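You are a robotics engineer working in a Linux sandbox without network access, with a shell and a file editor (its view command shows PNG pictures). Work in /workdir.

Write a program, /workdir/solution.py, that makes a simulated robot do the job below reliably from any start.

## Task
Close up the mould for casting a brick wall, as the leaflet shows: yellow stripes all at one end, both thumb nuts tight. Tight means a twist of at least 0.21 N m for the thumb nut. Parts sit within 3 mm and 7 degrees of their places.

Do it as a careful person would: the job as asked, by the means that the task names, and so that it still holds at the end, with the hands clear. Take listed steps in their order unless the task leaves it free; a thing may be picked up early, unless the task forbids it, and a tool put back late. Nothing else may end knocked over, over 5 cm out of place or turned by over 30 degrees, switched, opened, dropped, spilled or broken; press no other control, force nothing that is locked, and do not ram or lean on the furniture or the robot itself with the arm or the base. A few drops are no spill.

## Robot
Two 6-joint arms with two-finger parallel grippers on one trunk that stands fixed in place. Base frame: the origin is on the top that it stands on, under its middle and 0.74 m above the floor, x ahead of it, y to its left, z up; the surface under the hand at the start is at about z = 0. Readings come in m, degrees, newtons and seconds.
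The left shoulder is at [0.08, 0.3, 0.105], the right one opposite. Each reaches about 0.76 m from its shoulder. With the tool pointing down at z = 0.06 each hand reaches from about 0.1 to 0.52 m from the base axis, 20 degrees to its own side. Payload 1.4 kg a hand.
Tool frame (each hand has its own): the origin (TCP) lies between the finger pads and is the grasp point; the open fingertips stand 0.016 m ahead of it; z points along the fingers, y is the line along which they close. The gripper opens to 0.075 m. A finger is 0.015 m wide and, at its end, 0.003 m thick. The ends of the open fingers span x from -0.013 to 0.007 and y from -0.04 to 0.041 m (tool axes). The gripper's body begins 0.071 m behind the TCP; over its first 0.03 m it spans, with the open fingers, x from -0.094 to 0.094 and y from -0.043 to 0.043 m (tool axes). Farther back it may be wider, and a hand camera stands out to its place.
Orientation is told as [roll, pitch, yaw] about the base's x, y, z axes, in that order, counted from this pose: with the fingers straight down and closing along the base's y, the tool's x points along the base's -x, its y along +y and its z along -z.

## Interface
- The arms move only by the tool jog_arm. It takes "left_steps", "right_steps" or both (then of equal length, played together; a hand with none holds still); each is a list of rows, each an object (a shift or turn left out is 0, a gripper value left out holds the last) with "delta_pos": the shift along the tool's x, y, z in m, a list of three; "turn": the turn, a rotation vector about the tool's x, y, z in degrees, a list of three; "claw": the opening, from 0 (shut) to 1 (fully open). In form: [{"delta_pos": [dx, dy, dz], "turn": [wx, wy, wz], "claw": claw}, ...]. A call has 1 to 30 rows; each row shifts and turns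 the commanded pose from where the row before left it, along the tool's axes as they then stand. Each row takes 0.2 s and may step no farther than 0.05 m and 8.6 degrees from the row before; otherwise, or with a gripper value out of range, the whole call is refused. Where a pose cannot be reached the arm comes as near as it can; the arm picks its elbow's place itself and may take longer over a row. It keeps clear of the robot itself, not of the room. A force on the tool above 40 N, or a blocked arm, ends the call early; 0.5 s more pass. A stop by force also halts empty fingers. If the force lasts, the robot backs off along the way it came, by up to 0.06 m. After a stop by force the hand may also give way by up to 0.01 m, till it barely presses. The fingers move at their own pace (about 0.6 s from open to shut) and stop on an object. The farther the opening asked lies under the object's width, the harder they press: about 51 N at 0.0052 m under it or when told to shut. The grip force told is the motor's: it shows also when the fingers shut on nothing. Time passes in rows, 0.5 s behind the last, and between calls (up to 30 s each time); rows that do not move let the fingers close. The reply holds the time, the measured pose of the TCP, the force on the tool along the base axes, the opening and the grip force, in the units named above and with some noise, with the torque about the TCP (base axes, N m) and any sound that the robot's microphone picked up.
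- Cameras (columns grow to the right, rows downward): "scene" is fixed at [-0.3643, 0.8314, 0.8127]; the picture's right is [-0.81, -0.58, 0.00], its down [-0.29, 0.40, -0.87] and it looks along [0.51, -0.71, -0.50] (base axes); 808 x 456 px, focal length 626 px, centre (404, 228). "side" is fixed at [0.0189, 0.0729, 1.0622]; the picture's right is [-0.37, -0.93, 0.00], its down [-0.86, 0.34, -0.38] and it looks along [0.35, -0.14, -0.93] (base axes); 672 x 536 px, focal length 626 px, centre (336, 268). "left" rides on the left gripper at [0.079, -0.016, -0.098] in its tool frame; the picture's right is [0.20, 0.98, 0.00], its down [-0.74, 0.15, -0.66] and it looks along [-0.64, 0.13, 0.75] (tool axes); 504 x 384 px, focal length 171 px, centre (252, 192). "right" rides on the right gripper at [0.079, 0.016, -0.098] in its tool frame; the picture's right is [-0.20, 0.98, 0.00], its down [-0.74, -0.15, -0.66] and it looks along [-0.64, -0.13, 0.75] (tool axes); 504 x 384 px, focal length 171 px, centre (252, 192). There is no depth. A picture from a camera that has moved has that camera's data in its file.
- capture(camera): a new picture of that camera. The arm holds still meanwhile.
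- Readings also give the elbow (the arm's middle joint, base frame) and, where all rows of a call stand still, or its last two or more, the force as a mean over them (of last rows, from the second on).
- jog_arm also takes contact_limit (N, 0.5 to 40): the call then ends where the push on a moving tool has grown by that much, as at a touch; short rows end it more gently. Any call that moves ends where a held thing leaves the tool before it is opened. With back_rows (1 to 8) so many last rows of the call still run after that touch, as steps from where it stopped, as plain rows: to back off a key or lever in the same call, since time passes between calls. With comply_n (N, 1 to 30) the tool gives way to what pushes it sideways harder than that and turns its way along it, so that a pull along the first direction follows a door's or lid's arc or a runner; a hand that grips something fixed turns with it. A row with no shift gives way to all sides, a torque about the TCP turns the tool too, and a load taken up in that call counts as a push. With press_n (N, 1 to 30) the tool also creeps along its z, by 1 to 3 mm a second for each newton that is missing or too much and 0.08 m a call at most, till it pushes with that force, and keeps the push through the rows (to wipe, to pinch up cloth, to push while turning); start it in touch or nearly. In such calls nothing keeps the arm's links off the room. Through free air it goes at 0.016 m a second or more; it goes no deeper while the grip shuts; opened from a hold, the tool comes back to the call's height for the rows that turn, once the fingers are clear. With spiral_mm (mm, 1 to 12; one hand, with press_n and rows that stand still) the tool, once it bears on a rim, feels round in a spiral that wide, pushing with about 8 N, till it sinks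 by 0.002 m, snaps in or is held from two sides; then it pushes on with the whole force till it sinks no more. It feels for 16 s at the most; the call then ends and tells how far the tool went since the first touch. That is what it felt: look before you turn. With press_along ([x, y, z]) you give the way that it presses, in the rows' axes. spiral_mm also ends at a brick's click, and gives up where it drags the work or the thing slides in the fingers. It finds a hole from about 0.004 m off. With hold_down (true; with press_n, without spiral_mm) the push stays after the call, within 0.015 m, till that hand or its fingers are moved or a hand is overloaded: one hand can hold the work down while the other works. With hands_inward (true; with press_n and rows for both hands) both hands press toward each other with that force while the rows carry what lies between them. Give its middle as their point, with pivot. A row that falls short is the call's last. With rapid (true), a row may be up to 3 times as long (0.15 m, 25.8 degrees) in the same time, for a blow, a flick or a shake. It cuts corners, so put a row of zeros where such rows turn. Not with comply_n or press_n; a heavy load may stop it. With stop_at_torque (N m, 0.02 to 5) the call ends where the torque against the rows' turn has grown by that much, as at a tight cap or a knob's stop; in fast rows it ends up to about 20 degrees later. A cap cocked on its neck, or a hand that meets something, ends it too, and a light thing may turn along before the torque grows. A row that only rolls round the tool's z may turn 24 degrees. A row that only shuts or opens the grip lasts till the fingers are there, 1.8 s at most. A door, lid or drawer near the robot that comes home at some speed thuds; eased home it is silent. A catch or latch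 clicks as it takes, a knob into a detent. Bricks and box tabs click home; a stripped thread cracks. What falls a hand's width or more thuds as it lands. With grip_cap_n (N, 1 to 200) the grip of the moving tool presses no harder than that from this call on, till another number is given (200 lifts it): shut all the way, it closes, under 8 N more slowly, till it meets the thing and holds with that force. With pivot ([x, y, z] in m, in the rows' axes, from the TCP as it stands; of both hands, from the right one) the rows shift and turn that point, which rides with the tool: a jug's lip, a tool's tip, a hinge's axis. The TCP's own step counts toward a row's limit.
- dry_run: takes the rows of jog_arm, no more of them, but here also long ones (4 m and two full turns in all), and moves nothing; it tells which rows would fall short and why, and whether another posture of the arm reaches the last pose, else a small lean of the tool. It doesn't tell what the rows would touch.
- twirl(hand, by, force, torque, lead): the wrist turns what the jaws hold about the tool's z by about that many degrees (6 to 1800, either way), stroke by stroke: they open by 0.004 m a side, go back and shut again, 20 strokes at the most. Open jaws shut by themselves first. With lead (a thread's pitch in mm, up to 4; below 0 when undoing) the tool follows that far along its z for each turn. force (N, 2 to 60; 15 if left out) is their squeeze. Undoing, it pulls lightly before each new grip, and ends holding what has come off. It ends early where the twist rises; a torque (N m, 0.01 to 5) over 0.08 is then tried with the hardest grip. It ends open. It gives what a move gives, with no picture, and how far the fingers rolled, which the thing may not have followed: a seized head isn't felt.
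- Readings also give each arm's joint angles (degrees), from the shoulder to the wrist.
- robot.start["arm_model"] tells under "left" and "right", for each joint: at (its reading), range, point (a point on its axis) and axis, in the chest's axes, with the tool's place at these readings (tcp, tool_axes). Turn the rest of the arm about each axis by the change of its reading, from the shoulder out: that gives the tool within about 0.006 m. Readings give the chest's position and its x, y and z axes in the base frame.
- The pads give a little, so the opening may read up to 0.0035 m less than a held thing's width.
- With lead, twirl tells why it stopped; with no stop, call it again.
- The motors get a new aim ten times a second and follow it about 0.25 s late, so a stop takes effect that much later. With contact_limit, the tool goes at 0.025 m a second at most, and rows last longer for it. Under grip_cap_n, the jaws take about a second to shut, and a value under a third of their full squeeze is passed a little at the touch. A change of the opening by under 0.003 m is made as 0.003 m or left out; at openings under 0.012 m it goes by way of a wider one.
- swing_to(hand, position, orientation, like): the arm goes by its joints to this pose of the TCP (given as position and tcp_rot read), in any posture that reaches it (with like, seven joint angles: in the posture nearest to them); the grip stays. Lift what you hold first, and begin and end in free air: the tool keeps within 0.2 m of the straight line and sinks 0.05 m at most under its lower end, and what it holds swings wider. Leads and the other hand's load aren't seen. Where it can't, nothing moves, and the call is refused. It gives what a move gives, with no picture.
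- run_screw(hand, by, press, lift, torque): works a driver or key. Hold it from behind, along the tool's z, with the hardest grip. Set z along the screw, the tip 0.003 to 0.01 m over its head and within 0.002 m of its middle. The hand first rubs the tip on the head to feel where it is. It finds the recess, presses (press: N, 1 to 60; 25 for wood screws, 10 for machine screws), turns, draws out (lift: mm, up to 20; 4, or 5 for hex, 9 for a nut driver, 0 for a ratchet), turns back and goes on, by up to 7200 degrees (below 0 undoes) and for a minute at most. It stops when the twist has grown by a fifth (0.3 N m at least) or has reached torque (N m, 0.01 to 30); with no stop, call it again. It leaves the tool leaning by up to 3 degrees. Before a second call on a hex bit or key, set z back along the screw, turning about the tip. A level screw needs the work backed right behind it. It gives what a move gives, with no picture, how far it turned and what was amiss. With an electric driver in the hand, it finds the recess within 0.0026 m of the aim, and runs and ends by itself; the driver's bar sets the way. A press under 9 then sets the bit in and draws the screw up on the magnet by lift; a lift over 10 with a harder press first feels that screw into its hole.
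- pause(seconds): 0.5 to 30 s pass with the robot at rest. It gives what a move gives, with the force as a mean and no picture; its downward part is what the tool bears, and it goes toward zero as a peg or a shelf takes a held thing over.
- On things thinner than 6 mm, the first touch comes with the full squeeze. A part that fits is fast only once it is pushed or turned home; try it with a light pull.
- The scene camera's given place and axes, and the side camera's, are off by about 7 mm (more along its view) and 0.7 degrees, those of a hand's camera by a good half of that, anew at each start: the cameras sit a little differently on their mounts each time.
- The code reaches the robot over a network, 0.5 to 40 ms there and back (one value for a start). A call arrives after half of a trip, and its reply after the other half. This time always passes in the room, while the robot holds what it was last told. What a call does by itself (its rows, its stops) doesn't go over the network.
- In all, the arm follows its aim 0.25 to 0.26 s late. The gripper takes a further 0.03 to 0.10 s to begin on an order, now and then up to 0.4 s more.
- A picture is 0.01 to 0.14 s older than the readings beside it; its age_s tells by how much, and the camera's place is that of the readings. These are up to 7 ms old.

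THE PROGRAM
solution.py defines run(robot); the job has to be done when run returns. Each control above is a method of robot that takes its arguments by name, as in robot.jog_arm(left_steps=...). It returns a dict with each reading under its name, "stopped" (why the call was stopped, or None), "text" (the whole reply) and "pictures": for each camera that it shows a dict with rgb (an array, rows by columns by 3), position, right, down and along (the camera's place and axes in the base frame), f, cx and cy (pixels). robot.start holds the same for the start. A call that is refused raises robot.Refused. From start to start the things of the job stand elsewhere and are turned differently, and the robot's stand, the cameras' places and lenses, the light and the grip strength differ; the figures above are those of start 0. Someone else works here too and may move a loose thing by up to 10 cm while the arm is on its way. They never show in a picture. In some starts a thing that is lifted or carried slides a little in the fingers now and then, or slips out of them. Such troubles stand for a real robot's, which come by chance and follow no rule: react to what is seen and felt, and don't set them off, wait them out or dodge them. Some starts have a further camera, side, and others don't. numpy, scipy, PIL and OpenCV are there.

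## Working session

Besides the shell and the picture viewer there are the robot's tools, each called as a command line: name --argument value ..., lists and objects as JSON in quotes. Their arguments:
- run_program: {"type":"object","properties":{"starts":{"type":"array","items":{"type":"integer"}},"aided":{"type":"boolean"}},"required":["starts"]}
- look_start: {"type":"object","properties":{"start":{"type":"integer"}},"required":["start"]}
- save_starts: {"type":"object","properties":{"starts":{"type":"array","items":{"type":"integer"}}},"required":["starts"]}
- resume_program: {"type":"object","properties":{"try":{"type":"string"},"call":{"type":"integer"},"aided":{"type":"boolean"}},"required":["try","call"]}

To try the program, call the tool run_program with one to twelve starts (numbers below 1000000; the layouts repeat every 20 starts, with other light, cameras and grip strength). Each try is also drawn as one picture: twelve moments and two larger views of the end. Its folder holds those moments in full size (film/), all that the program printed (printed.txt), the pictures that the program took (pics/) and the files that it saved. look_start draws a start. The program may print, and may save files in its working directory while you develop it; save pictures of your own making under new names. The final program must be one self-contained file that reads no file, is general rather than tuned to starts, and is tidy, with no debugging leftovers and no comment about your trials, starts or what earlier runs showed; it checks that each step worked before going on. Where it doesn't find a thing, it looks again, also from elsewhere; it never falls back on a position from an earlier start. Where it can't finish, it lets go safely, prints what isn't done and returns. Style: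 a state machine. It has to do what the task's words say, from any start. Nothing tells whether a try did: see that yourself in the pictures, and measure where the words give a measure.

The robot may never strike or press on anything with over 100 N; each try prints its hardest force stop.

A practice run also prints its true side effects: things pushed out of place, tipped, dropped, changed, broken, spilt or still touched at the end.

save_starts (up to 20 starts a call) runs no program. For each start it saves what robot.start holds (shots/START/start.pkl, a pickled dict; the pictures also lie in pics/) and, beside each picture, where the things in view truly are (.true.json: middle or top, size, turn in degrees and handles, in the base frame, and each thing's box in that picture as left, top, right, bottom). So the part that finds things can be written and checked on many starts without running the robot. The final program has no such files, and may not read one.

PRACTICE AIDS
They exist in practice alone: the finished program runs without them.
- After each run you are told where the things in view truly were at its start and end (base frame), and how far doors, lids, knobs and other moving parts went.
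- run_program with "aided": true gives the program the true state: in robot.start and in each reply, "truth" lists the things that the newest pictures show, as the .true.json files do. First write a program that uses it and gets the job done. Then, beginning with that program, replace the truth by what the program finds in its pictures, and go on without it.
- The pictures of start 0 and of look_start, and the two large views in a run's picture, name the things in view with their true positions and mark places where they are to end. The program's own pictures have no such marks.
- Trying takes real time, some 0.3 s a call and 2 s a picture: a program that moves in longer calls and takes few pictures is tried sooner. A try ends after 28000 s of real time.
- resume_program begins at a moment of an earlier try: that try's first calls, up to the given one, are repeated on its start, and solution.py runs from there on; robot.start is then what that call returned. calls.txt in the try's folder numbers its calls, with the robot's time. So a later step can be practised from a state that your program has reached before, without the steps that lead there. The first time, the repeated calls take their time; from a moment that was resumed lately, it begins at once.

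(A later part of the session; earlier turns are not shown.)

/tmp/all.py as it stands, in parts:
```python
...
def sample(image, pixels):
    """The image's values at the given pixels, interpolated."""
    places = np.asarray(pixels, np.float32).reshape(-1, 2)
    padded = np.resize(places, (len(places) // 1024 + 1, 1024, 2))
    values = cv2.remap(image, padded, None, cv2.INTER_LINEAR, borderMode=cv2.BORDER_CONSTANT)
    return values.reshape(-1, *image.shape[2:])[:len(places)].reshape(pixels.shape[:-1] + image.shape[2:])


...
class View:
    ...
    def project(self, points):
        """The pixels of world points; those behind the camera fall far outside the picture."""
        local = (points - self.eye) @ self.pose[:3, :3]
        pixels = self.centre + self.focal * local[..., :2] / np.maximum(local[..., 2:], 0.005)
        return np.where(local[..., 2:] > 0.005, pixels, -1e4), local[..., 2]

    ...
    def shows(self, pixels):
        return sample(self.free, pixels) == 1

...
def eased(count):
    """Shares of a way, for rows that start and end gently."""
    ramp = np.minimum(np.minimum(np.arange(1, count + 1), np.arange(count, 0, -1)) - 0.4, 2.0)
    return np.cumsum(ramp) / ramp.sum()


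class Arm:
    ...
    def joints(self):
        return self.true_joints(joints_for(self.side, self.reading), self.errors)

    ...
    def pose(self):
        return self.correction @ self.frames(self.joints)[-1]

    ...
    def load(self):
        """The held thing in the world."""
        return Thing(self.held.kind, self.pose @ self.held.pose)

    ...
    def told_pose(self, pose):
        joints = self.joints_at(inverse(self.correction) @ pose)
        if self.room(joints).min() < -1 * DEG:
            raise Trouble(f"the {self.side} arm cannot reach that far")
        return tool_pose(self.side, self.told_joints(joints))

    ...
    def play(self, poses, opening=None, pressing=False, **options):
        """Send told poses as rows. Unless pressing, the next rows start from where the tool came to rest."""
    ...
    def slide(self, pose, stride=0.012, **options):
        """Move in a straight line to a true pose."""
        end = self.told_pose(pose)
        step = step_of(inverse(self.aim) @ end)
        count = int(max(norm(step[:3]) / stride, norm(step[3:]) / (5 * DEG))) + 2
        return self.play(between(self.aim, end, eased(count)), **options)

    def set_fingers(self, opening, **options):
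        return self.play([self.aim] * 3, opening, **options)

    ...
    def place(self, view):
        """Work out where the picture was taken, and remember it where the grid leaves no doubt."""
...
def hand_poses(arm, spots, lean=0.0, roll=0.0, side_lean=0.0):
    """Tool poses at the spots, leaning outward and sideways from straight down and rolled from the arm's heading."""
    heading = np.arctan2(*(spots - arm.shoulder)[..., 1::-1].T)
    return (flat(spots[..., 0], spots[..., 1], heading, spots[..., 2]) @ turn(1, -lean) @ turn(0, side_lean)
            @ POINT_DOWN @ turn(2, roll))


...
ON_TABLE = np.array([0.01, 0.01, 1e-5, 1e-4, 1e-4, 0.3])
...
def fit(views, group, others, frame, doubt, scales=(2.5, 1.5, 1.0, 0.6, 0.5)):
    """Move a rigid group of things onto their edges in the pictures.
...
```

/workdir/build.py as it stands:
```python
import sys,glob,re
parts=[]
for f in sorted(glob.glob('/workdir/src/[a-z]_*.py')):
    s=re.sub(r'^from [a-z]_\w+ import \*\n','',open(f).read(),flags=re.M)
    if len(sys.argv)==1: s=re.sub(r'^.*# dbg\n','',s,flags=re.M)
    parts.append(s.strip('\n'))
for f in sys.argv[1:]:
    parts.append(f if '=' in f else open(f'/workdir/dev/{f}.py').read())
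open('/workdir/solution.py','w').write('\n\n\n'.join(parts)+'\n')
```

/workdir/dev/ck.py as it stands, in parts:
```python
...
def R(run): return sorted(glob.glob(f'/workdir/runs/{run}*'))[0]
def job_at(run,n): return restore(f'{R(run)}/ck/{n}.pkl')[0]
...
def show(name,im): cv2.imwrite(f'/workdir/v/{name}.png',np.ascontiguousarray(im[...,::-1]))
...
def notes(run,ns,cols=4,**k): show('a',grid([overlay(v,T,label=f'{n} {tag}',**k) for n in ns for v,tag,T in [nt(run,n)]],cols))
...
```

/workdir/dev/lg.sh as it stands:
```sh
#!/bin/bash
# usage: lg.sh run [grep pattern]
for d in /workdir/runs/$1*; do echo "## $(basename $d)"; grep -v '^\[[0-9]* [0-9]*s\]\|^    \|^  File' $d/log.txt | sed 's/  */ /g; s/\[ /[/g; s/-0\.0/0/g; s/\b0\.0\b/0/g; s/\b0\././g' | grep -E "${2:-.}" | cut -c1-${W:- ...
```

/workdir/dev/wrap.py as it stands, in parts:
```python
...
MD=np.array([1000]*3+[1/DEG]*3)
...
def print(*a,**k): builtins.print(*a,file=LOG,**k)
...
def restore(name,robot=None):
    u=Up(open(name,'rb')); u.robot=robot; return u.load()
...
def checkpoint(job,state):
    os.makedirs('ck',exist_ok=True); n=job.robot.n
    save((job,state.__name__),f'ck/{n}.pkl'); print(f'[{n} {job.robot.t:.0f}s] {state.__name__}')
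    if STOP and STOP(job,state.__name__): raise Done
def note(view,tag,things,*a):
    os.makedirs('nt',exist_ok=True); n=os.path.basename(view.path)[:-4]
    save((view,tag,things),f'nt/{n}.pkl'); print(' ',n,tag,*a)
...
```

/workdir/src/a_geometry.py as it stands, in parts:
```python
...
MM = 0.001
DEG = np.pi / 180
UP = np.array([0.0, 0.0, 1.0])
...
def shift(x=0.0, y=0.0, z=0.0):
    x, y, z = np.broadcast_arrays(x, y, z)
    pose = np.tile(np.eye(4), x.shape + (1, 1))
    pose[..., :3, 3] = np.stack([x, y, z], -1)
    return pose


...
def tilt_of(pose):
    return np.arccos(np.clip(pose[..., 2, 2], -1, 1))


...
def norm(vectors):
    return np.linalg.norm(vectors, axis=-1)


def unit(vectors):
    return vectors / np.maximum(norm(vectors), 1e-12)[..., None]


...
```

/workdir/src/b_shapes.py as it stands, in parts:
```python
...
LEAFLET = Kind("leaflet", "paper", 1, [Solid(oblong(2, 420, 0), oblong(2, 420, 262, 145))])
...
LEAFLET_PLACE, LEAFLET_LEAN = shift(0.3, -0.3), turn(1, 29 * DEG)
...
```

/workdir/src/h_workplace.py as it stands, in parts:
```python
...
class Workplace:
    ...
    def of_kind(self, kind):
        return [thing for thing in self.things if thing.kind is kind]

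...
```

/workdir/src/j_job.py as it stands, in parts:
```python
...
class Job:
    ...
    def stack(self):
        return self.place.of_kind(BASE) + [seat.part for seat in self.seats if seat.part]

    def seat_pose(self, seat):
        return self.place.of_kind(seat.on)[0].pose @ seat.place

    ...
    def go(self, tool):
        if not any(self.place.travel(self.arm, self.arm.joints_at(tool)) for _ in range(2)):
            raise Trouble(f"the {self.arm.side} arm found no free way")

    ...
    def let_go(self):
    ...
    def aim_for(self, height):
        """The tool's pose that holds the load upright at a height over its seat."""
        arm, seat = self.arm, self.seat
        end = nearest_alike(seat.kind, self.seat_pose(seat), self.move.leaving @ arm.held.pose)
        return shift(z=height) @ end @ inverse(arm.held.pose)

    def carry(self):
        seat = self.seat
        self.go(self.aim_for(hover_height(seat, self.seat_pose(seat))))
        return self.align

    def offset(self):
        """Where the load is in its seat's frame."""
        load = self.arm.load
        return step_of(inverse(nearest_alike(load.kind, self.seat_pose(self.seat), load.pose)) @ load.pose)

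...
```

View /workdir/runs/017_start101/film.png

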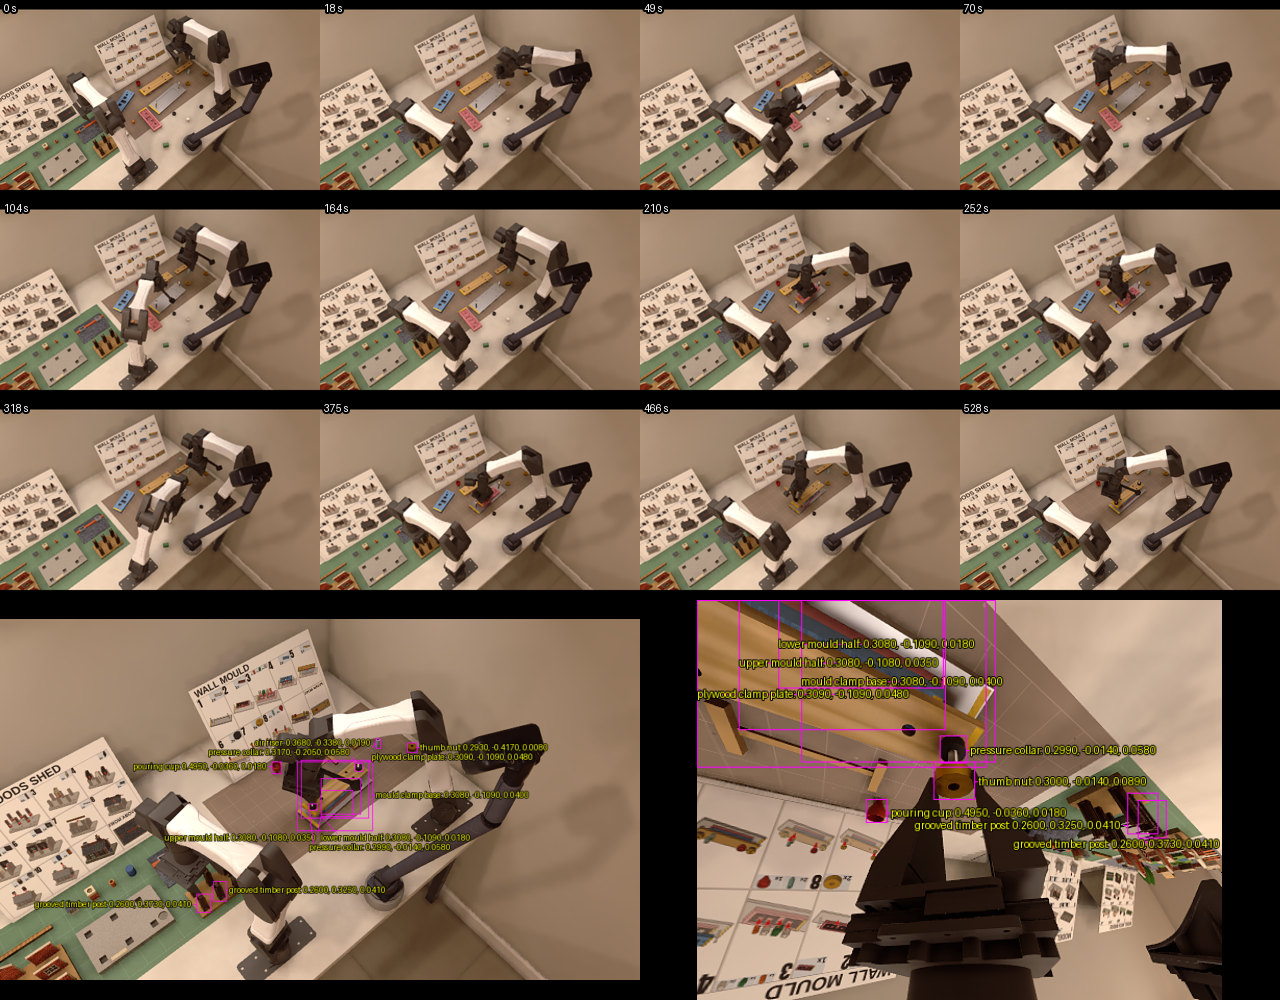

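```bash
cd /workdir && ls v | head -50; cat src/c_views.py; ls runs/017_start101; tail -5 runs/017_start101/calls.txt | cut -c1-300
```

```text
a.png
b.png
lay.png
lay0.png
lay1.png
rights.png
side0.png
side12.png
side18.png
side6.png
t_006_start25.png
t_006_start45.png
t_006_start5.png
from b_shapes import *


# ---------------------------------------------------------------------------
# Pictures, and where they were taken from, as told by the grid on the mat.
# ---------------------------------------------------------------------------

def camera_pose(picture):
    left, _, right = np.linalg.svd(np.array([picture["right"], picture["down"], picture["along"]]).T)
    pose = shift(*picture["position"])
    pose[:3, :3] = left @ right
    return pose


def sample(image, pixels):
    """The image's values at the given pixels, interpolated."""
    places = np.asarray(pixels, np.float32).reshape(-1, 2)
    padded = np.resize(places, (len(places) // 1024 + 1, 1024, 2))
    values = cv2.remap(image, padded, None, cv2.INTER_LINEAR, borderMode=cv2.BORDER_CONSTANT)
    return values.reshape(-1, *image.shape[2:])[:len(places)].reshape(pixels.shape[:-1] + image.shape[2:])


def soft_weight(error, scale):
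    return 1 / (1 + (error / scale) ** 2) ** 2


class View:
    """A picture with its camera's pose in the world."""

    def __init__(self, picture, pose):
        self.rgb = picture["rgb"]
        self.focal = picture["f"]
        self.centre = np.array([picture["cx"], picture["cy"]]) - 0.5
        self.pose = pose
        self.free = np.zeros(self.rgb.shape[:2], np.uint8)
        self.free[3:-3, 3:-3] = 1
        self.robot = np.zeros_like(self.free)
        self.hand = None
        self.mat_colour = None

    @cached_property
    def logs(self):
        return np.log(cv2.GaussianBlur(self.rgb.astype(np.float32), (0, 0), 0.8) + 10)

    @cached_property
    def lines(self):
        return thin_lines(self)

    @cached_property
    def gradient(self):
        """The change of each colour along the picture's two axes."""
        smooth = cv2.GaussianBlur(self.rgb.astype(np.float32), (0, 0), 0.6)
        return [cv2.Scharr(smooth, -1, dx, 1 - dx, scale=1 / 32) for dx in (1, 0)]

    @cached_property
    def grain(self):
        """Edge directions as doubled angles, of a length that tells how clear the edge is."""
        gx, gy = self.gradient
        doubled = np.dstack([(gx * gx - gy * gy).sum(-1), 2 * (gx * gy).sum(-1)])
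        return cv2.GaussianBlur(doubled / (norm(doubled)[..., None] + 20), (0, 0), 0.7)

    @cached_property
    def tints(self):
        """Redness, blueness, lightness and lightness over the surroundings, all against the mat's."""
        red, green, blue = np.moveaxis(self.logs - self.mat_colour, -1, 0)
        light = (red + green + blue) / 3
        around = cv2.medianBlur(np.uint8(np.clip(light * 80 + 160, 0, 255)), 51) / 80 - 2
        return np.dstack([red - green, blue - green, light, light - around]).astype(np.float32)

    @property
    def eye(self):
        return self.pose[:3, 3]

    def project(self, points):
        """The pixels of world points; those behind the camera fall far outside the picture."""
        local = (points - self.eye) @ self.pose[:3, :3]
        pixels = self.centre + self.focal * local[..., :2] / np.maximum(local[..., 2:], 0.005)
        return np.where(local[..., 2:] > 0.005, pixels, -1e4), local[..., 2]

    def rays(self, pixels):
        """The directions of pixels in the camera's frame."""
        return np.c_[(pixels - self.centre) / self.focal, np.ones(len(pixels))]

    def shows(self, pixels):
        return sample(self.free, pixels) == 1

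    def outline(self, points):
        """The convex outline of points in the picture, in sixteenths of a pixel."""
        pixels, depth = self.project(points)
        return cv2.convexHull(np.int32(pixels[depth > 0.005] * 16)) if (depth > 0.005).sum() > 2 else None

    def paint(self, mask, points, value=0, margin=2):
        outline = self.outline(points)
        if outline is not None:
            cv2.fillConvexPoly(mask, outline, value, shift=4)
            cv2.polylines(mask, [outline], True, value, 2 * margin, shift=4)

    def add_hand(self, mount, opening, margin):
        """Mark the pixels that the camera's own hand covers with a 2."""
        self.hand = inverse(mount), hand_screens(opening)
        mask = np.ones_like(self.free)
        for screen in self.hand[1]:
            self.paint(mask, carry(self.pose @ self.hand[0], screen.corners), 2, margin)
        self.free *= mask

    def add_robot(self, balls):
        """Mark the pixels that balls on the robot's body cover."""
        directions = unit(np.array(list(itertools.product((-1, 0, 1), repeat=3)), float))
        for ball in balls[self.project(balls[:, :3])[1] > balls[:, 3] + 0.01]:
            self.paint(self.robot, ball[:3] + directions * ball[3], 1)

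    def slopes(self, points, normals):
        """How far each point's pixel moves along its normal as the point moves in the world."""
        local = (points - self.eye) @ self.pose[:3, :3]
        slope = np.c_[normals, -(normals * local[:, :2]).sum(1) / local[:, 2]] * (self.focal / local[:, 2:])
        return slope @ self.pose[:3, :3].T


def thin_lines(view):
    """Points on thin light lines over a plain brownish ground, with the lines' directions."""
    grey = np.log(cv2.GaussianBlur(view.rgb.astype(np.float32) @ np.float32([0.35, 0.45, 0.2]) + 8, (0, 0), 0.9))
    same, first, second = np.float32([[0, 1, 0], [-0.5, 0, 0.5], [1, -2, 1]])
    xx, yy, xy = (cv2.sepFilter2D(grey, -1, *kernels) for kernels in ((second, same), (same, second), (first, first)))
    bend = np.hypot((xx - yy) / 2, xy) - (xx + yy) / 2
    doubled = cv2.GaussianBlur(np.dstack([yy - xx, -2 * xy]) * np.clip(bend, 0, 0.03)[..., None], (0, 0), 2.5)
    crest = (bend > 0.005) & (bend < 0.12) & (view.free == 1)
    angle = np.arctan2(doubled[crest][:, 1], doubled[crest][:, 0]) / 2
    points, normals = np.argwhere(crest)[:, ::-1], np.c_[np.cos(angle), np.sin(angle)]
    tangents = normals @ [[0, 1], [-1, 0]]

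    strip = np.arange(-3, 4)[:, None, None] * normals + np.arange(-4.5, 5, 1.5)[:, None, None, None] * tangents
    profiles = sample(grey, points + strip)
    before, here, after = profiles.mean(0)[2:5]
    bend = 2 * here - before - after
    to_crest = (after - before) / 2 / np.maximum(bend, 1e-6)
    rise = profiles[:, 3] - np.maximum(profiles[:, 0], profiles[:, 6])
    keep = (bend > 0.006) & (np.abs(to_crest[:, None] * normals).max(1) < 0.55)
    keep &= np.minimum(rise[:3].mean(0), rise[4:].mean(0)) > np.maximum(0.01, 0.5 * rise.mean(0))
    points, normals = (points + to_crest[:, None] * normals)[keep], normals[keep]

    one, other = (sample(cv2.blur(view.logs, (3, 3)), points + side * normals) for side in (-3.5, 3.5))
    tint = (one + other)[:, ::2] / 2 - (one + other)[:, 1:2] / 2
    plain = (np.abs(one - other).max(1) < 0.13) & (one.mean(1) > 3.9) & (tint[:, 0] > 0) & (tint @ [1, -1] < 0.85)
    plain &= cKDTree(points).query_ball_point(points, 6, return_length=True) >= 6
    if plain.any():
        commonest = cKDTree(tint[plain]).query_ball_point(tint, 0.03, return_length=True).argmax()
        ground = one[commonest] if view.mat_colour is None else view.mat_colour
        shade = np.clip(ground[1] - one[:, 1], 0, 0.4)
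        plain &= norm(tint - ground[::2] + ground[1]) < 0.09 + 0.35 * shade
    return points[plain], tangents[keep][plain]


def square_up(view):
    """Correct a rough camera pose from the directions, the spacing and the phase of the grid lines."""
    points, tangents = view.lines
    rays = view.rays(points)
    downward = unit(rays) @ view.pose[2, :3] < -0.35
    rays, planes = rays[downward], unit(np.cross(rays, np.c_[tangents, 0 * points[:, 0]]))[downward]
    rotation, index = view.pose[:3, :3], np.arange(len(rays))
    for scale in (0.12, 0.08, 0.05, 0.04, 0.03, 0.02, 0.02, 0.02):
        normals = planes @ rotation.T
        along = np.abs(normals[:, :2]).argmin(1)
        error, slope = normals[index, along], np.cross(normals, np.eye(3)[along])
        weighted = slope.T * soft_weight(error, scale)
        step = np.linalg.solve(weighted @ slope + 0.5 * np.eye(3), -weighted @ error)
        rotation = Rotation.from_rotvec(step).as_matrix() @ rotation
    rays = rays @ rotation.T
    heights = view.eye[2] + np.arange(-0.03, 0.03, 0.0005)
    waves = []
    for axis in (0, 1):
        ray = rays[(np.abs(error) < 0.05) & (along != axis)]
        places = view.eye[axis] - np.outer(heights, ray[:, axis] / ray[:, 2])
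        waves.append(np.exp(2j * np.pi * places / GRID).sum(1))
    best = (np.abs(waves).sum(0) * soft_weight(heights - view.eye[2], 0.08)).argmax()
    view.pose = shift(*view.eye[:2] - np.angle(waves)[:, best] * GRID / (2 * np.pi), heights[best])
    view.pose[:3, :3] = rotation


def fit_to_grid(view, doubt, span, scales):
    """Refine the camera's pose, which is known to within doubt. True if the grid alone fixes it."""
    points, tangents = view.lines
    rays, index = view.rays(points), np.arange(len(points))
    normals = np.c_[-tangents[:, 1], tangents[:, 0]]
    total = np.zeros(6)
    for scale in scales:
        down = rays @ view.pose[:3, :3].T
        down[:, 2] = np.minimum(down[:, 2], -1e-3)
        spots = view.eye - down * (view.eye[2] / down[:, 2:])
        heading = tangents @ view.pose[:3, :2].T
        heading = np.abs(unit(heading - down * (heading[:, 2:] / down[:, 2:])))
        across = heading[:, :2].argmin(1)
        usable = (down[:, 2] < -0.1) & (heading[index, across] < 0.25)
        usable &= ((spots[:, :2] > span[0] - 0.01) & (spots[:, :2] < span[1] + 0.01)).all(1)
        spots[index, across] = np.round(spots[index, across] / GRID) * GRID
        error = ((view.project(spots)[0] - points) * normals).sum(1)
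        slope = view.slopes(spots, normals)
        slope = -np.c_[slope, np.cross(spots - view.eye, slope)]
        weighted = slope.T * usable * soft_weight(error, scale) / 0.6 ** 2
        knowledge = weighted @ slope
        step = np.linalg.solve(knowledge + np.diag(doubt ** -2), -weighted @ error - total / doubt ** 2)
        total += step
        view.pose = shift(*view.eye) @ motion(step) @ shift(*-view.eye) @ view.pose
    close = usable & (np.abs(error) < 0.6)
    if close.sum() > 100:
        view.mat_colour = np.median(sample(view.logs, (points + 3 * normals)[close]), 0)
    spread = np.sqrt(np.diag(np.linalg.inv(knowledge + np.eye(6))))
    view.stats = close.sum(), np.sqrt(np.mean(error[close] ** 2)), close.sum() / usable.sum(), spread[:3].max() * 1000  # dbg
    return close.sum() > max(250, 0.8 * usable.sum()) and spread[:3].max() < 1.3 * MM


def mat_offset(views):
    """By how many whole squares the views must move for the mat's border to be where it belongs."""
    (x0, y0), (x1, y1) = MAT_SPAN
    corners = np.array([[x0, y0, 0], [x1, y0, 0], [x1, y1, 0], [x0, y1, 0]])
    border, outward = [], []
    for a, b in zip(corners, np.roll(corners, -1, 0)):
        border.append(spaced(a, b, 0.005))
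        outward.append(np.tile(np.cross(unit(b - a), UP) * 0.008, (len(border[-1]), 1)))
    offsets = np.array(list(itertools.product(range(-5, 6), range(-10, 11), [0]))) * GRID
    border, outward = np.vstack(border) - offsets[:, None], np.vstack(outward)
    steps = []
    for view in views:
        inner, outer = view.project(border - outward)[0], view.project(border + outward)[0]
        step = sample(view.logs, outer) - sample(view.logs, inner)
        step = np.clip(step.mean(-1), -0.2, 0.3) * (np.ptp(step, axis=-1) < 0.25)
        steps.append(step * (view.shows(inner) & view.shows(outer) & (norm(outer - inner) > 3)))
    return offsets[np.sum(steps, (0, 2)).argmax()]
calls.txt
ck
film
film.png
im
log.txt
nt
pics
printed.txt
solution.py
truths.pkl
376 525.5 s capture
377 526.9 s jog_arm
378 527.0 s capture
379 528.0 s jog_arm
380 528.1 s capture
```

```bash
cd /workdir && cat > dev/t_a.py <<'E'
exec(open('/workdir/dev/ck.py').read())
j=job_at('017_start101',380); L=j.place.of_kind(LEAFLET)[0]
fs=sorted(glob.glob(R('017_start101')+'/ck/*.pkl'),key=lambda f:int(os.path.basename(f)[:-4]))
j0=restore(fs[2])[0]
# rectify leaflet
F=L.pose@LEAFLET_LEAN
ys,zs=np.meshgrid(np.linspace(.21,-.21,1260),np.linspace(.3,0,900))
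P=carry(F,np.stack([0*ys,ys,zs],-1).reshape(-1,3))
acc=np.zeros((len(P),3));w=np.zeros(len(P))+1e-12
for v in j0.place.views+j.place.views:
    px,d=v.project(P); ok=v.shows(px)&(sample(v.robot,px)==0)
    k=ok*(1/np.maximum(norm(P-v.eye),.05))**10*np.abs(unit(P-v.eye)@F[:3,0])**4
    acc+=sample(v.rgb.astype(np.float32),px)*k[:,None]; w+=k
show('a',np.uint8(acc/w[:,None]).reshape(900,1260,3))
E
python3 dev/t_a.py; python3 -c "
import pickle
T=pickle.load(open('runs/017_start101/truths.pkl','rb'))
for t in T[-1][1]: print(t)
" | cut -c1-420
```

```text
{'name': 'mould clamp base', 'centre': [0.308, -0.109, 0.04], 'size': [0.236, 0.084, 0.08], 'yaw': -85.0, 'tilt': 0, 'foot_top_z': [0.0, 0.08]}
{'name': 'lower mould half', 'centre': [0.308, -0.109, 0.018], 'size': [0.15, 0.056, 0.018], 'yaw': -85.0, 'tilt': 0, 'foot_top_z': [0.009, 0.027]}
{'name': 'window core', 'centre': [0.309, -0.073, 0.027], 'size': [0.016, 0.016, 0.025], 'yaw': -84.0, 'tilt': 0, 'foot_top_z': [0.014, 0.039]}
{'name': 'door core', 'centre': [0.304, -0.101, 0.027], 'size': [0.016, 0.028, 0.025], 'yaw': -84.0, 'tilt': 0, 'foot_top_z': [0.014, 0.039]}
{'name': 'window core', 'centre': [0.314, -0.129, 0.027], 'size': [0.016, 0.016, 0.025], 'yaw': -84.0, 'tilt': 0, 'foot_top_z': [0.014, 0.039]}
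{'name': 'round vent core', 'centre': [0.318, -0.151, 0.027], 'size': [0.013, 0.013, 0.025], 'yaw': 127.0, 'tilt': 0, 'foot_top_z': [0.014, 0.039]}
{'name': 'upper mould half', 'centre': [0.308, -0.108, 0.035], 'size': [0.15, 0.056, 0.016], 'yaw': -84.0, 'tilt': 0, 'foot_top_z': [0.027, 0.043]}
{'name': 'plywood clamp plate', 'centre': [0.309, -0.109, 0.048], 'size': [0.224, 0.054, 0.01], 'yaw': -85.0, 'tilt': 0, 'foot_top_z': [0.043, 0.053]}
{'name': 'pressure collar', 'centre': [0.317, -0.205, 0.058], 'size': [0.022, 0.022, 0.01], 'yaw': 86.0, 'tilt': 0, 'foot_top_z': [0.053, 0.063]}
{'name': 'pressure collar', 'centre': [0.299, -0.014, 0.058], 'size': [0.022, 0.022, 0.01], 'yaw': 77.0, 'tilt': 0, 'foot_top_z': [0.053, 0.063]}
{'name': 'pouring cup', 'centre': [0.495, -0.036, 0.018], 'size': [0.028, 0.028, 0.036], 'yaw': 127.0, 'tilt': 0, 'foot_top_z': [0.0, 0.036]}
{'name': 'air riser', 'centre': [0.475, -0.363, 0.019], 'size': [0.012, 0.012, 0.038], 'yaw': 119.0, 'tilt': 0, 'foot_top_z': [0.0, 0.038]}
{'name': 'air riser', 'centre': [0.368, -0.338, 0.019], 'size': [0.012, 0.012, 0.038], 'yaw': 135.0, 'tilt': 0, 'foot_top_z': [0.0, 0.038]}
{'name': 'thumb nut', 'centre': [0.3, -0.014, 0.089], 'size': [0.03, 0.03, 0.015], 'yaw': 54.0, 'tilt': 0, 'foot_top_z': [0.082, 0.097]}
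{'name': 'thumb nut', 'centre': [0.293, -0.417, 0.008], 'size': [0.03, 0.03, 0.015], 'yaw': -100.0, 'tilt': 0, 'foot_top_z': [0.0, 0.015]}
{'name': 'grooved timber post', 'centre': [0.26, 0.325, 0.041], 'size': [0.016, 0.016, 0.075], 'yaw': -90.0, 'tilt': 0, 'foot_top_z': [0.004, 0.079]}
```

View /workdir/v/a.png

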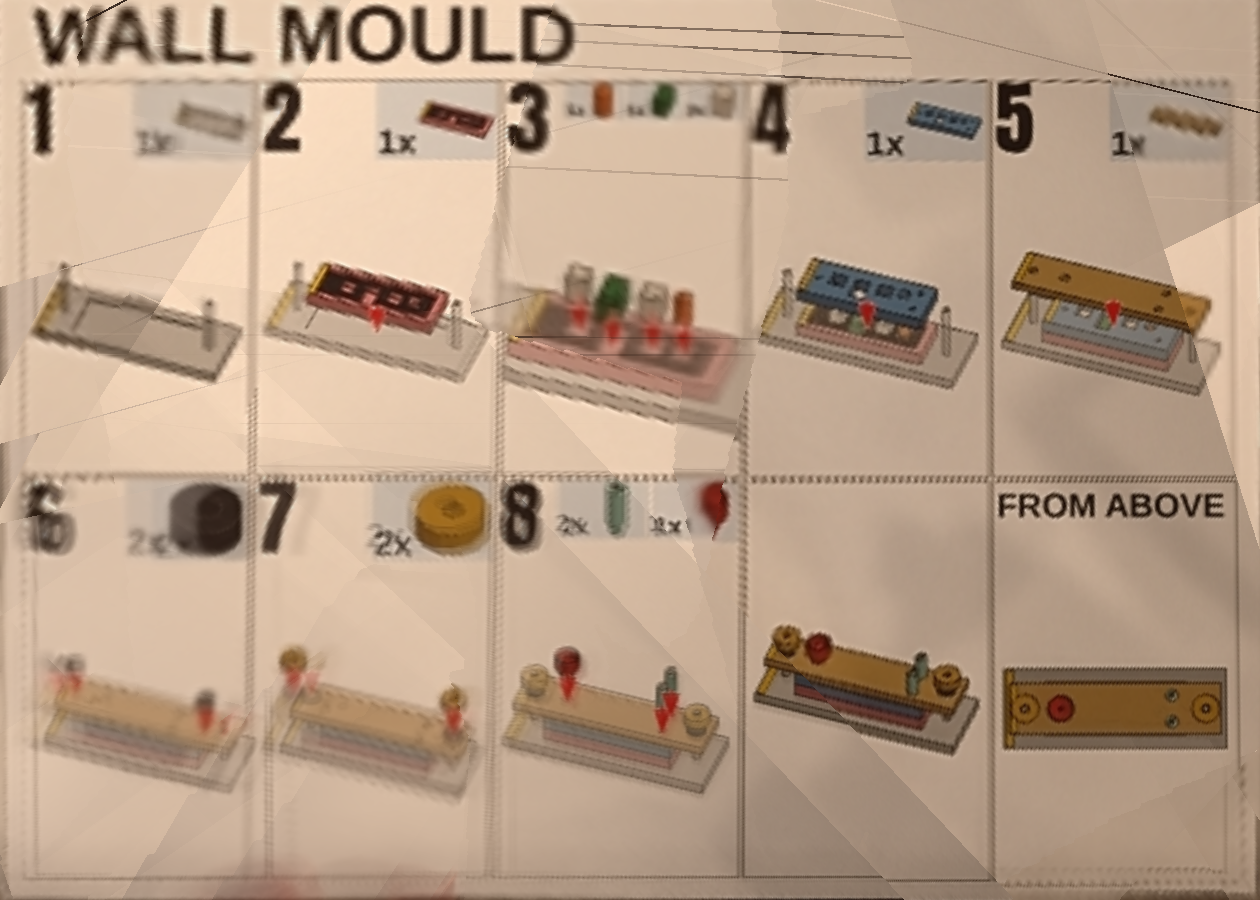

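```bash
cd /workdir && cat > dev/x_nut.py <<'E'
def START(j):
    a=j.arm; seat=j.seat; P=j.place
    def tr():
        return [(t['name'][:5],t['centre'],t['yaw'],t['tilt'],t['foot_top_z'][0]) for t in j.robot.truths[-1][1] if t['name'][:5] in('thumb','mould') and t['centre'][2]>.03]
    def look(tag=''):
        v=P.look(a); note(v,tag,[a.load if a.held else j.move.part,*j.stack],j.offset()*MD if a.held else '',a.force,np.round(a.reply[a.side+'_wrist_torque'],2).tolist(),tr())
    look()
    a.slide(j.aim_for(seat.depth-4*MM),.002,pressing=True); look('first')
    a.play([a.aim]*3,press_n=5,spiral_mm=4,press_along=list(-a.pose[2,:3])); look('spiral'); print(a.reply['text'][:400])
    j.let_go(); look('let go')
    checkpoint(j,j.choose)
E
python3 build.py wrap x_nut 'RESUME=("017_start101",380)'
```

```text
(no output)
```

resume_program --try "017_start101" --call 380 --aided true

```text
start 101: the program ran to its end; ended at 553 s after 9 calls; force stops 0; side effects: none; picture: runs/018_start101/film.png
truly, at the start (base frame, m): mould clamp base middle [0.308, -0.109, 0.04], turned -85.0 degrees; lower mould half middle [0.264, 0.063, 0.009], turned 177.0 degrees; window core middle [0.124, -0.094, 0.013], turned -8.0 degrees; door core middle [0.089, 0.099, 0.013], turned 150.0 degrees; window core middle [0.271, 0.216, 0.013], turned -81.0 degrees; round vent core middle [0.308, 0.144, 0.013], turned -50.0 degrees; upper mould half middle [0.457, 0.1, 0.008], turned -68.0 degrees; plywood clamp plate middle [0.43, -0.125, 0.015], turned -90.0 degrees; pressure collar middle [0.205, -0.066, 0.005], turned 132.0 degrees; pressure collar middle [0.138, -0.216, 0.005], turned 129.0 degrees; pouring cup middle [0.495, -0.036, 0.018],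 turned 127.0 degrees; air riser middle [0.475, -0.363, 0.019], turned 119.0 degrees; air riser middle [0.368, -0.338, 0.019], turned 135.0 degrees; thumb nut middle [0.31, -0.275, 0.008], turned 89.0 degrees; thumb nut middle [0.293, -0.417, 0.008], turned -100.0 degrees; slate roof middle [0.43, 0.335, 0.026], turned -90.0 degrees
truly, at the end (base frame, m): mould clamp base middle [0.308, -0.109, 0.04], turned -85.0 degrees; lower mould half middle [0.308, -0.109, 0.018], turned -85.0 degrees; window core middle [0.309, -0.073, 0.027], turned -84.0 degrees; door core middle [0.304, -0.101, 0.027], turned -84.0 degrees; window core middle [0.314, -0.129, 0.027], turned -84.0 degrees; round vent core middle [0.318, -0.151, 0.027], turned 127.0 degrees; upper mould half middle [0.308, -0.108, 0.035], turned -84.0 degrees; plywood clamp plate middle [0.309, -0.109, 0.048], turned -85.0 degrees; pressure collar middle [0.317, -0.205, 0.058], turned 86.0 degrees; pressure collar middle [0.299, -0.014, 0.058], turned 77.0 degrees; pouring cup middle [0.495, -0.036, 0.018], turned 127.0 degrees; air riser middle [0.368, -0.338, 0.019], turned 135.0 degrees; thumb nut middle [0.3, -0.013, 0.078], turned 57.0 degrees; thumb nut middle [0.293, -0.417, 0.008], turned -100.0 degrees; grooved timber post middle [0.26, 0.325, 0.041], turned -90.0 degrees; grooved timber post middle [0.26, 0.373, 0.041], turned -90.0 degrees
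```

```bash
cd /workdir && W=400 bash dev/lg.sh 018; grep '^\[' runs/018*/log.txt; cat > dev/t_a.py <<'E'
exec(open('/workdir/dev/ck.py').read())
ns=sorted(int(os.path.basename(f)[:-4]) for f in glob.glob(R(sys.argv[1])+'/nt/*.pkl'))
if len(sys.argv)>2: ns=eval(sys.argv[2])
notes(sys.argv[1],ns[-12:],pad=25,size=320)
E
cp dev/t_a.py dev/n.py; python3 dev/n.py 018
```

```text
## 018_start101
 381 [.3 0 18.7 0 -.1 0] [1.6 1.4 .6] [02, .01, 02] [('mould', [.308, -.109, .04], -85.0, 0, 0), ('thumb', [.3, 014, .089], 54.0, 0, .082)]
 383 first [.1 -.1 14.2 0 -.1 0] [-.8 -1.1 .4] [.01, 0, .01] [('mould', [.308, -.109, .04], -85.0, 0, 0), ('thumb', [.3, 013, .085], 54.0, 0, .078)]
 385 spiral [-.3 1.2 5.7 3.6 .2 0] [-.2 .7 4.9] [.04, -.19, -.28] [('mould', [.308, -.109, .04], -85.0, 0, 0), ('thumb', [.3, 013, .078], 57.0, 0, .07)]
time_s: 548.1
left_position: [.2325, .348, .1702]
left_tcp_rot: [1.7, -.5, 15.7]
left_force: [.5, .4, .6]
left_mean force: [03, .09, 04]
left_wrist_torque: [.04, 02, 03]
left_grip_width: .0635
left_gripper_force: .1
left_joint angles: [-14.3, -10.3, 0, 103.6, 86.2, 91.7, 1.4]
left_elbow: [.034, .2931, .3649]
right_position: [.3061, 0292, .0876]
right_tcp_rot: [-2.6
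 389 let go [-1.1 -2.0 -.2] [01, 01, .01] [('mould', [.308, -.109, .04], -85.0, 0, 0), ('thumb', [.3, 013, .078], 57.0, 0, .07)]
END 389 calls 552.5 s; real 75
[389 552s] choose
```

View /workdir/v/a.png

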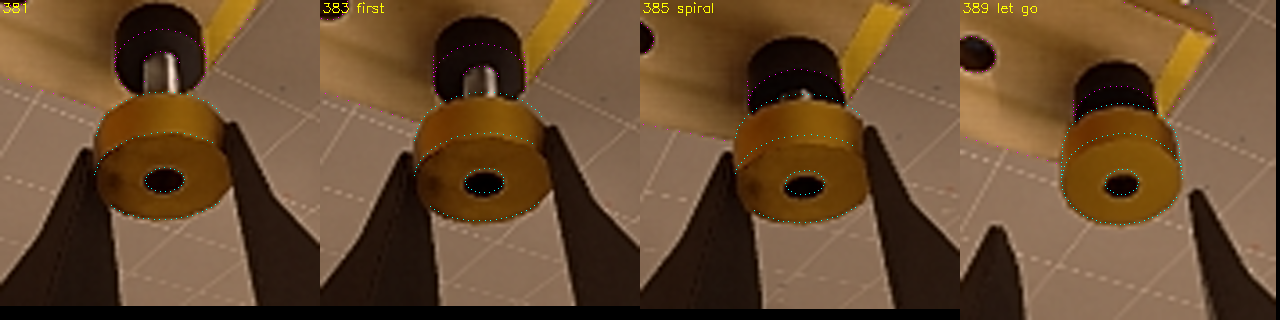

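```bash
cd /workdir && cat > dev/x_nut.py <<'E'
def START(j):
    a=j.arm; seat=j.seat; P=j.place; nut=j.move.part
    def tr():
        return [(t['name'][:5],t['centre'],t['yaw'],t['foot_top_z'][0]) for t in j.robot.truths[-1][1] if t['name'][:5] in('thumb','mould') and t['centre'][2]>.03]
    def look(tag=''):
        v=P.look(a); note(v,tag,[nut,*j.stack],(a.pose[:3,3]-nut.pose[:3,3])*1000,round(180-tilt_of(a.pose)/DEG,1),round(a.joints[5]/DEG),a.force,np.round(a.reply[a.side+'_wrist_torque'],2).tolist(),tr())
    nut.pose=j.seat_pose(seat)@shift(z=.007)
    at=nut.pose[:3,3]+UP*(.006+.016)
    tool=lambda roll,dz=0: hand_poses(a,at+UP*dz,0.,roll*DEG)
    a.set_fingers(.04)
    j.go(tool(0,.03)); look('above')
    a.slide(tool(0),.005); look('at'); a.slide(tool(0),.005); look('at')
    checkpoint(j,j.choose)
    for k in range(4):
        t=j.robot.t
        a.reply=j.robot.twirl(hand=a.side,by=360,lead=1.25,force=15); a.aim=a.reading
        print(round(j.robot.t-t),[l for l in a.reply['text'].split('\n') if not l.startswith(('left_','right_','chest','time'))]); look('tw')
E
python3 build.py wrap x_nut 'RESUME=("018_start101",389)'; tail -3 runs/018*/calls.txt
```

```text
387 550.6 s jog_arm
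388 552.5 s jog_arm
389 552.6 s capture
```

resume_program --try "018_start101" --call 389 --aided true

```text
start 101: the program ran to its end; ended at 744 s after 15 calls; force stops 0; side effects: none; picture: runs/019_start101/film.png
truly, at the start (base frame, m): mould clamp base middle [0.308, -0.109, 0.04], turned -85.0 degrees; lower mould half middle [0.264, 0.063, 0.009], turned 177.0 degrees; window core middle [0.124, -0.094, 0.013], turned -8.0 degrees; door core middle [0.089, 0.099, 0.013], turned 150.0 degrees; window core middle [0.271, 0.216, 0.013], turned -81.0 degrees; round vent core middle [0.308, 0.144, 0.013], turned -50.0 degrees; upper mould half middle [0.457, 0.1, 0.008], turned -68.0 degrees; plywood clamp plate middle [0.43, -0.125, 0.015], turned -90.0 degrees; pressure collar middle [0.205, -0.066, 0.005], turned 132.0 degrees; pressure collar middle [0.138, -0.216, 0.005], turned 129.0 degrees; pouring cup middle [0.495, -0.036, 0.018], turned 127.0 degrees; air riser middle [0.475, -0.363, 0.019], turned 119.0 degrees; air riser middle [0.368, -0.338, 0.019], turned 135.0 degrees; thumb nut middle [0.31, -0.275, 0.008], turned 89.0 degrees; thumb nut middle [0.293, -0.417, 0.008], turned -100.0 degrees; slate roof middle [0.43, 0.335, 0.026], turned -90.0 degrees
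truly, at the end (base frame, m): mould clamp base middle [0.309, -0.109, 0.04], turned -85.0 degrees; lower mould half middle [0.308, -0.109, 0.018], turned -85.0 degrees; upper mould half middle [0.308, -0.108, 0.035], turned -84.0 degrees; plywood clamp plate middle [0.309, -0.108, 0.048], turned -85.0 degrees; pressure collar middle [0.318, -0.204, 0.058], turned 84.0 degrees; pressure collar middle [0.3, -0.013, 0.058], turned 78.0 degrees; pouring cup middle [0.495, -0.036, 0.018], turned 127.0 degrees; air riser middle [0.475, -0.363, 0.019], turned 119.0 degrees; thumb nut middle [0.3, -0.013, 0.074], turned -30.0 degrees; thumb nut middle [0.293, -0.417, 0.008], turned -100.0 degrees; grooved timber post middle [0.26, 0.325, 0.041], turned -90.0 degrees; grooved timber post middle [0.26, 0.373, 0.041], turned -90.0 degrees; grooved timber post middle [0.26, 0.277, 0.041], turned -90.0 degrees; grooved timber post middle [0.31, 0.325, 0.041], turned -90.0 degrees; grooved timber post middle [0.31, 0.373, 0.041], turned -90.0 degrees; grooved timber post middle [0.31, 0.277, 0.041], turned -90.0 degrees
```

```bash
cd /workdir && W=400 bash dev/lg.sh 019; grep '^\[' runs/019*/log.txt; python3 dev/n.py 019
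```

```text
## 019_start101
 392 above [-2.2 -2.5 52.6] 2.6 1 [.1 -.5 .3] [.04, 03, 0] [('mould', [.308, -.109, .04], -85.0, 0), ('thumb', [.3, 013, .078], 57.0, .07)]
 394 at [-.9 0 23.3] .2 0 [-.4 -1.6 -1.0] [03, 0, 02] [('mould', [.308, -.109, .04], -85.0, 0), ('thumb', [.3, 013, .078], 57.0, .07)]
 396 at [.2 .3 21.6] .4 0 [-.5 -.7 -.4] [0, .04, 02] [('mould', [.308, -.109, .04], -85.0, 0), ('thumb', [.3, 013, .078], 57.0, .07)]
34 ['fingers rolled: 360.0', 'strokes: 4']
 398 tw [1.9 2.3 14.8] .6 -3 [-.7 -1.1 0] [03, .02, .02] [('mould', [.309, -.109, .04], -85.0, 0), ('thumb', [.3, 013, .077], 74.0, .069)]
38 ['fingers rolled: 360.0', 'strokes: 4']
 400 tw [2.1 2.4 4.4] .5 -4 [-.5 -.5 .1] [.03, .03, .01] [('mould', [.309, -.109, .04], -85.0, 0), ('thumb', [.3, 013, .075], 76.0, .068)]
54 ['fingers rolled: 360.0', 'strokes: 4']
 402 tw [5.4 -2.2 -1.2] 2.2 -7 [-.2 -1.8 2.1] [0, .05, .03] [('mould', [.309, -.109, .04], -85.0, 0), ('thumb', [.3, 013, .074], 79.0, .067)]
 [stop] 403 twirl it turns too hard, or the strokes slip, at about 1.23 N m
59 ['fingers rolled: 119.0', 'strokes: 5', 'stopped: it turns too hard, or the strokes slip, at about 1.23 N m']
 404 tw [1.1 -.8 -4.2] .8 -41 [.6 1.1 .4] [03, .01, .02] [('mould', [.309, -.109, .04], -85.0, 0), ('thumb', [.3, 013, .074], -30.0, .066)]
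END 404 calls 743.8 s; real 411
[396 559s] choose
```

View /workdir/v/a.png

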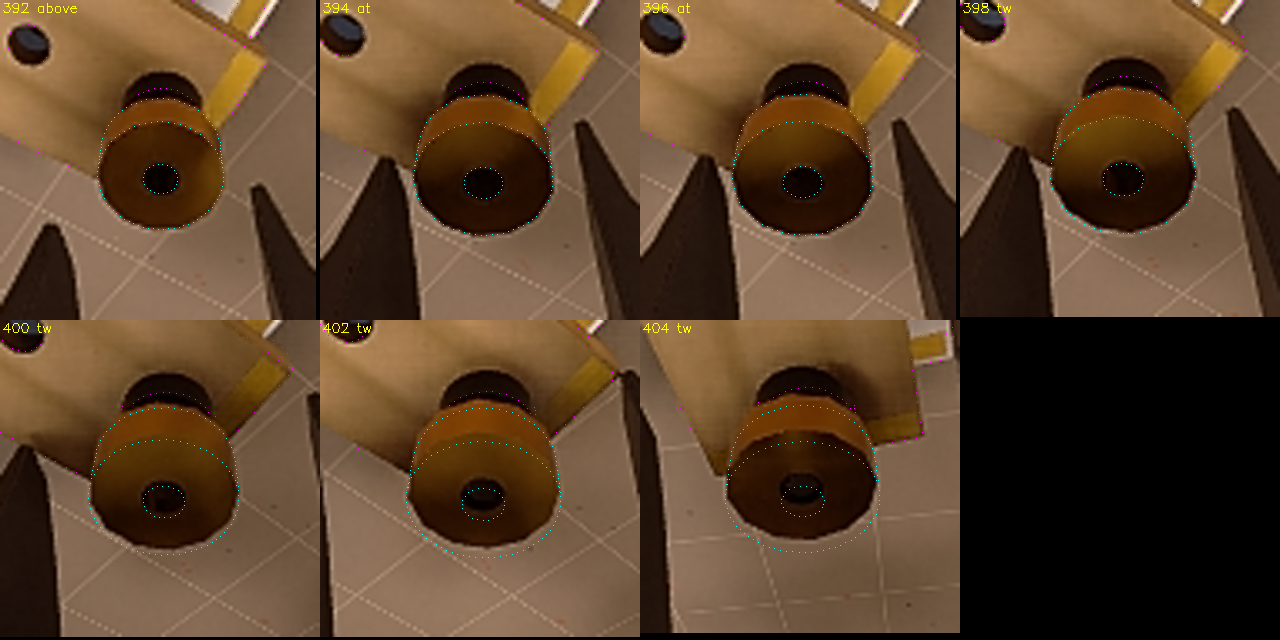

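```bash
cd /workdir && cat > dev/x_nut.py <<'E'
def START(j):
    a=j.arm; seat=j.seat; P=j.place; nut=j.move.part
    def tr():
        return [(t['centre'],t['yaw'],t['foot_top_z'][0]) for t in j.robot.truths[-1][1] if t['name'][:5] in('thumb','mould') and t['centre'][2]>.03]
    TQ=lambda: ' '.join('%.2f'%x for x in a.reply[a.side+'_wrist_torque'])
    def look(tag=''):
        v=P.look(a); st=j.stack
        fit([v],st,[nut],st[0].pose,ON_TABLE*[.1,.1,1,1,1,.02])
        nut.pose=j.seat_pose(seat)@shift(z=nut.pose[2,3]-.063)
        f,_=fit([v],[nut],st,nut.pose,np.r_[.2*MM,.2*MM,1*MM,1e-4,1e-4,1e-4])
        note(v,tag,[nut,*j.stack],round(j.robot.t),'z%.1f'%(nut.pose[2,3]*1000),(a.pose[:3,3]-nut.pose[:3,3])*1000,round(a.joints[5]/DEG),a.force,TQ(),tr())
    tool=lambda roll,dz=0: hand_poses(a,nut.pose[:3,3]+UP*(.017+dz),0.,roll*DEG)
    def sweep(r0,r1,step,lead=0,**k):
        n=int(abs(r1-r0)/step)+2; s=eased(n)
        return a.play([a.told_pose(tool(r0+(r1-r0)*x,-lead*x*(r1-r0)/360)) for x in s],**k)
    a.set_fingers(.046)
    for k in range(14):
        now=a.joints[5]/DEG
        sweep(now,-105,20,rapid=True); look('back')
        a.slide(tool(-105),.005)
        a.set_fingers(0,grip_cap_n=20)
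        print('   shut',a.width,a.force,TQ())
        s=sweep(-105,105,7.7,.00125,stop_at_torque=.25); look('fwd')
        if s: break
        a.set_fingers(.046)
    checkpoint(j,j.choose)
E
python3 build.py wrap x_nut 'RESUME=("019_start101",396)'
```

```text
(no output)
```

resume_program --try "019_start101" --call 396 --aided true

```text
start 101: the program ran to its end; ended at 746 s after 91 calls; force stops 0; side effects: wm nut0 is still touched; picture: runs/020_start101/film.png
truly, at the start (base frame, m): mould clamp base middle [0.308, -0.109, 0.04], turned -85.0 degrees; lower mould half middle [0.264, 0.063, 0.009], turned 177.0 degrees; window core middle [0.124, -0.094, 0.013], turned -8.0 degrees; door core middle [0.089, 0.099, 0.013], turned 150.0 degrees; window core middle [0.271, 0.216, 0.013], turned -81.0 degrees; round vent core middle [0.308, 0.144, 0.013], turned -50.0 degrees; upper mould half middle [0.457, 0.1, 0.008], turned -68.0 degrees; plywood clamp plate middle [0.43, -0.125, 0.015], turned -90.0 degrees; pressure collar middle [0.205, -0.066, 0.005], turned 132.0 degrees; pressure collar middle [0.138, -0.216, 0.005], turned 129.0 degrees; pouring cup middle [0.495, -0.036, 0.018], turned 127.0 degrees; air riser middle [0.475, -0.363, 0.019], turned 119.0 degrees; air riser middle [0.368, -0.338, 0.019], turned 135.0 degrees; thumb nut middle [0.31, -0.275, 0.008], turned 89.0 degrees; thumb nut middle [0.293, -0.417, 0.008], turned -100.0 degrees; slate roof middle [0.43, 0.335, 0.026], turned -90.0 degrees
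truly, at the end (base frame, m): mould clamp base middle [0.308, -0.109, 0.04], turned -85.0 degrees; lower mould half middle [0.308, -0.109, 0.018], turned -85.0 degrees; upper mould half middle [0.308, -0.108, 0.035], turned -84.0 degrees; plywood clamp plate middle [0.309, -0.108, 0.054], turned -85.0 degrees; pressure collar middle [0.317, -0.204, 0.072], turned 86.0 degrees; pressure collar middle [0.298, -0.013, 0.056], turned 77.0 degrees; pouring cup middle [0.495, -0.036, 0.018], turned 127.0 degrees; air riser middle [0.368, -0.338, 0.019], turned 135.0 degrees; thumb nut middle [0.299, -0.013, 0.069], turned 65.0 degrees; thumb nut middle [0.293, -0.417, 0.008], turned -100.0 degrees; grooved timber post middle [0.26, 0.325, 0.041], turned -90.0 degrees; grooved timber post middle [0.26, 0.373, 0.041], turned -90.0 degrees; grooved timber post middle [0.26, 0.277, 0.041], turned -90.0 degrees; grooved timber post middle [0.31, 0.325, 0.041], turned -90.0 degrees; grooved timber post middle [0.31, 0.373, 0.041], turned -90.0 degrees; grooved timber post middle [0.31, 0.277, 0.041], turned -90.0 degrees
```

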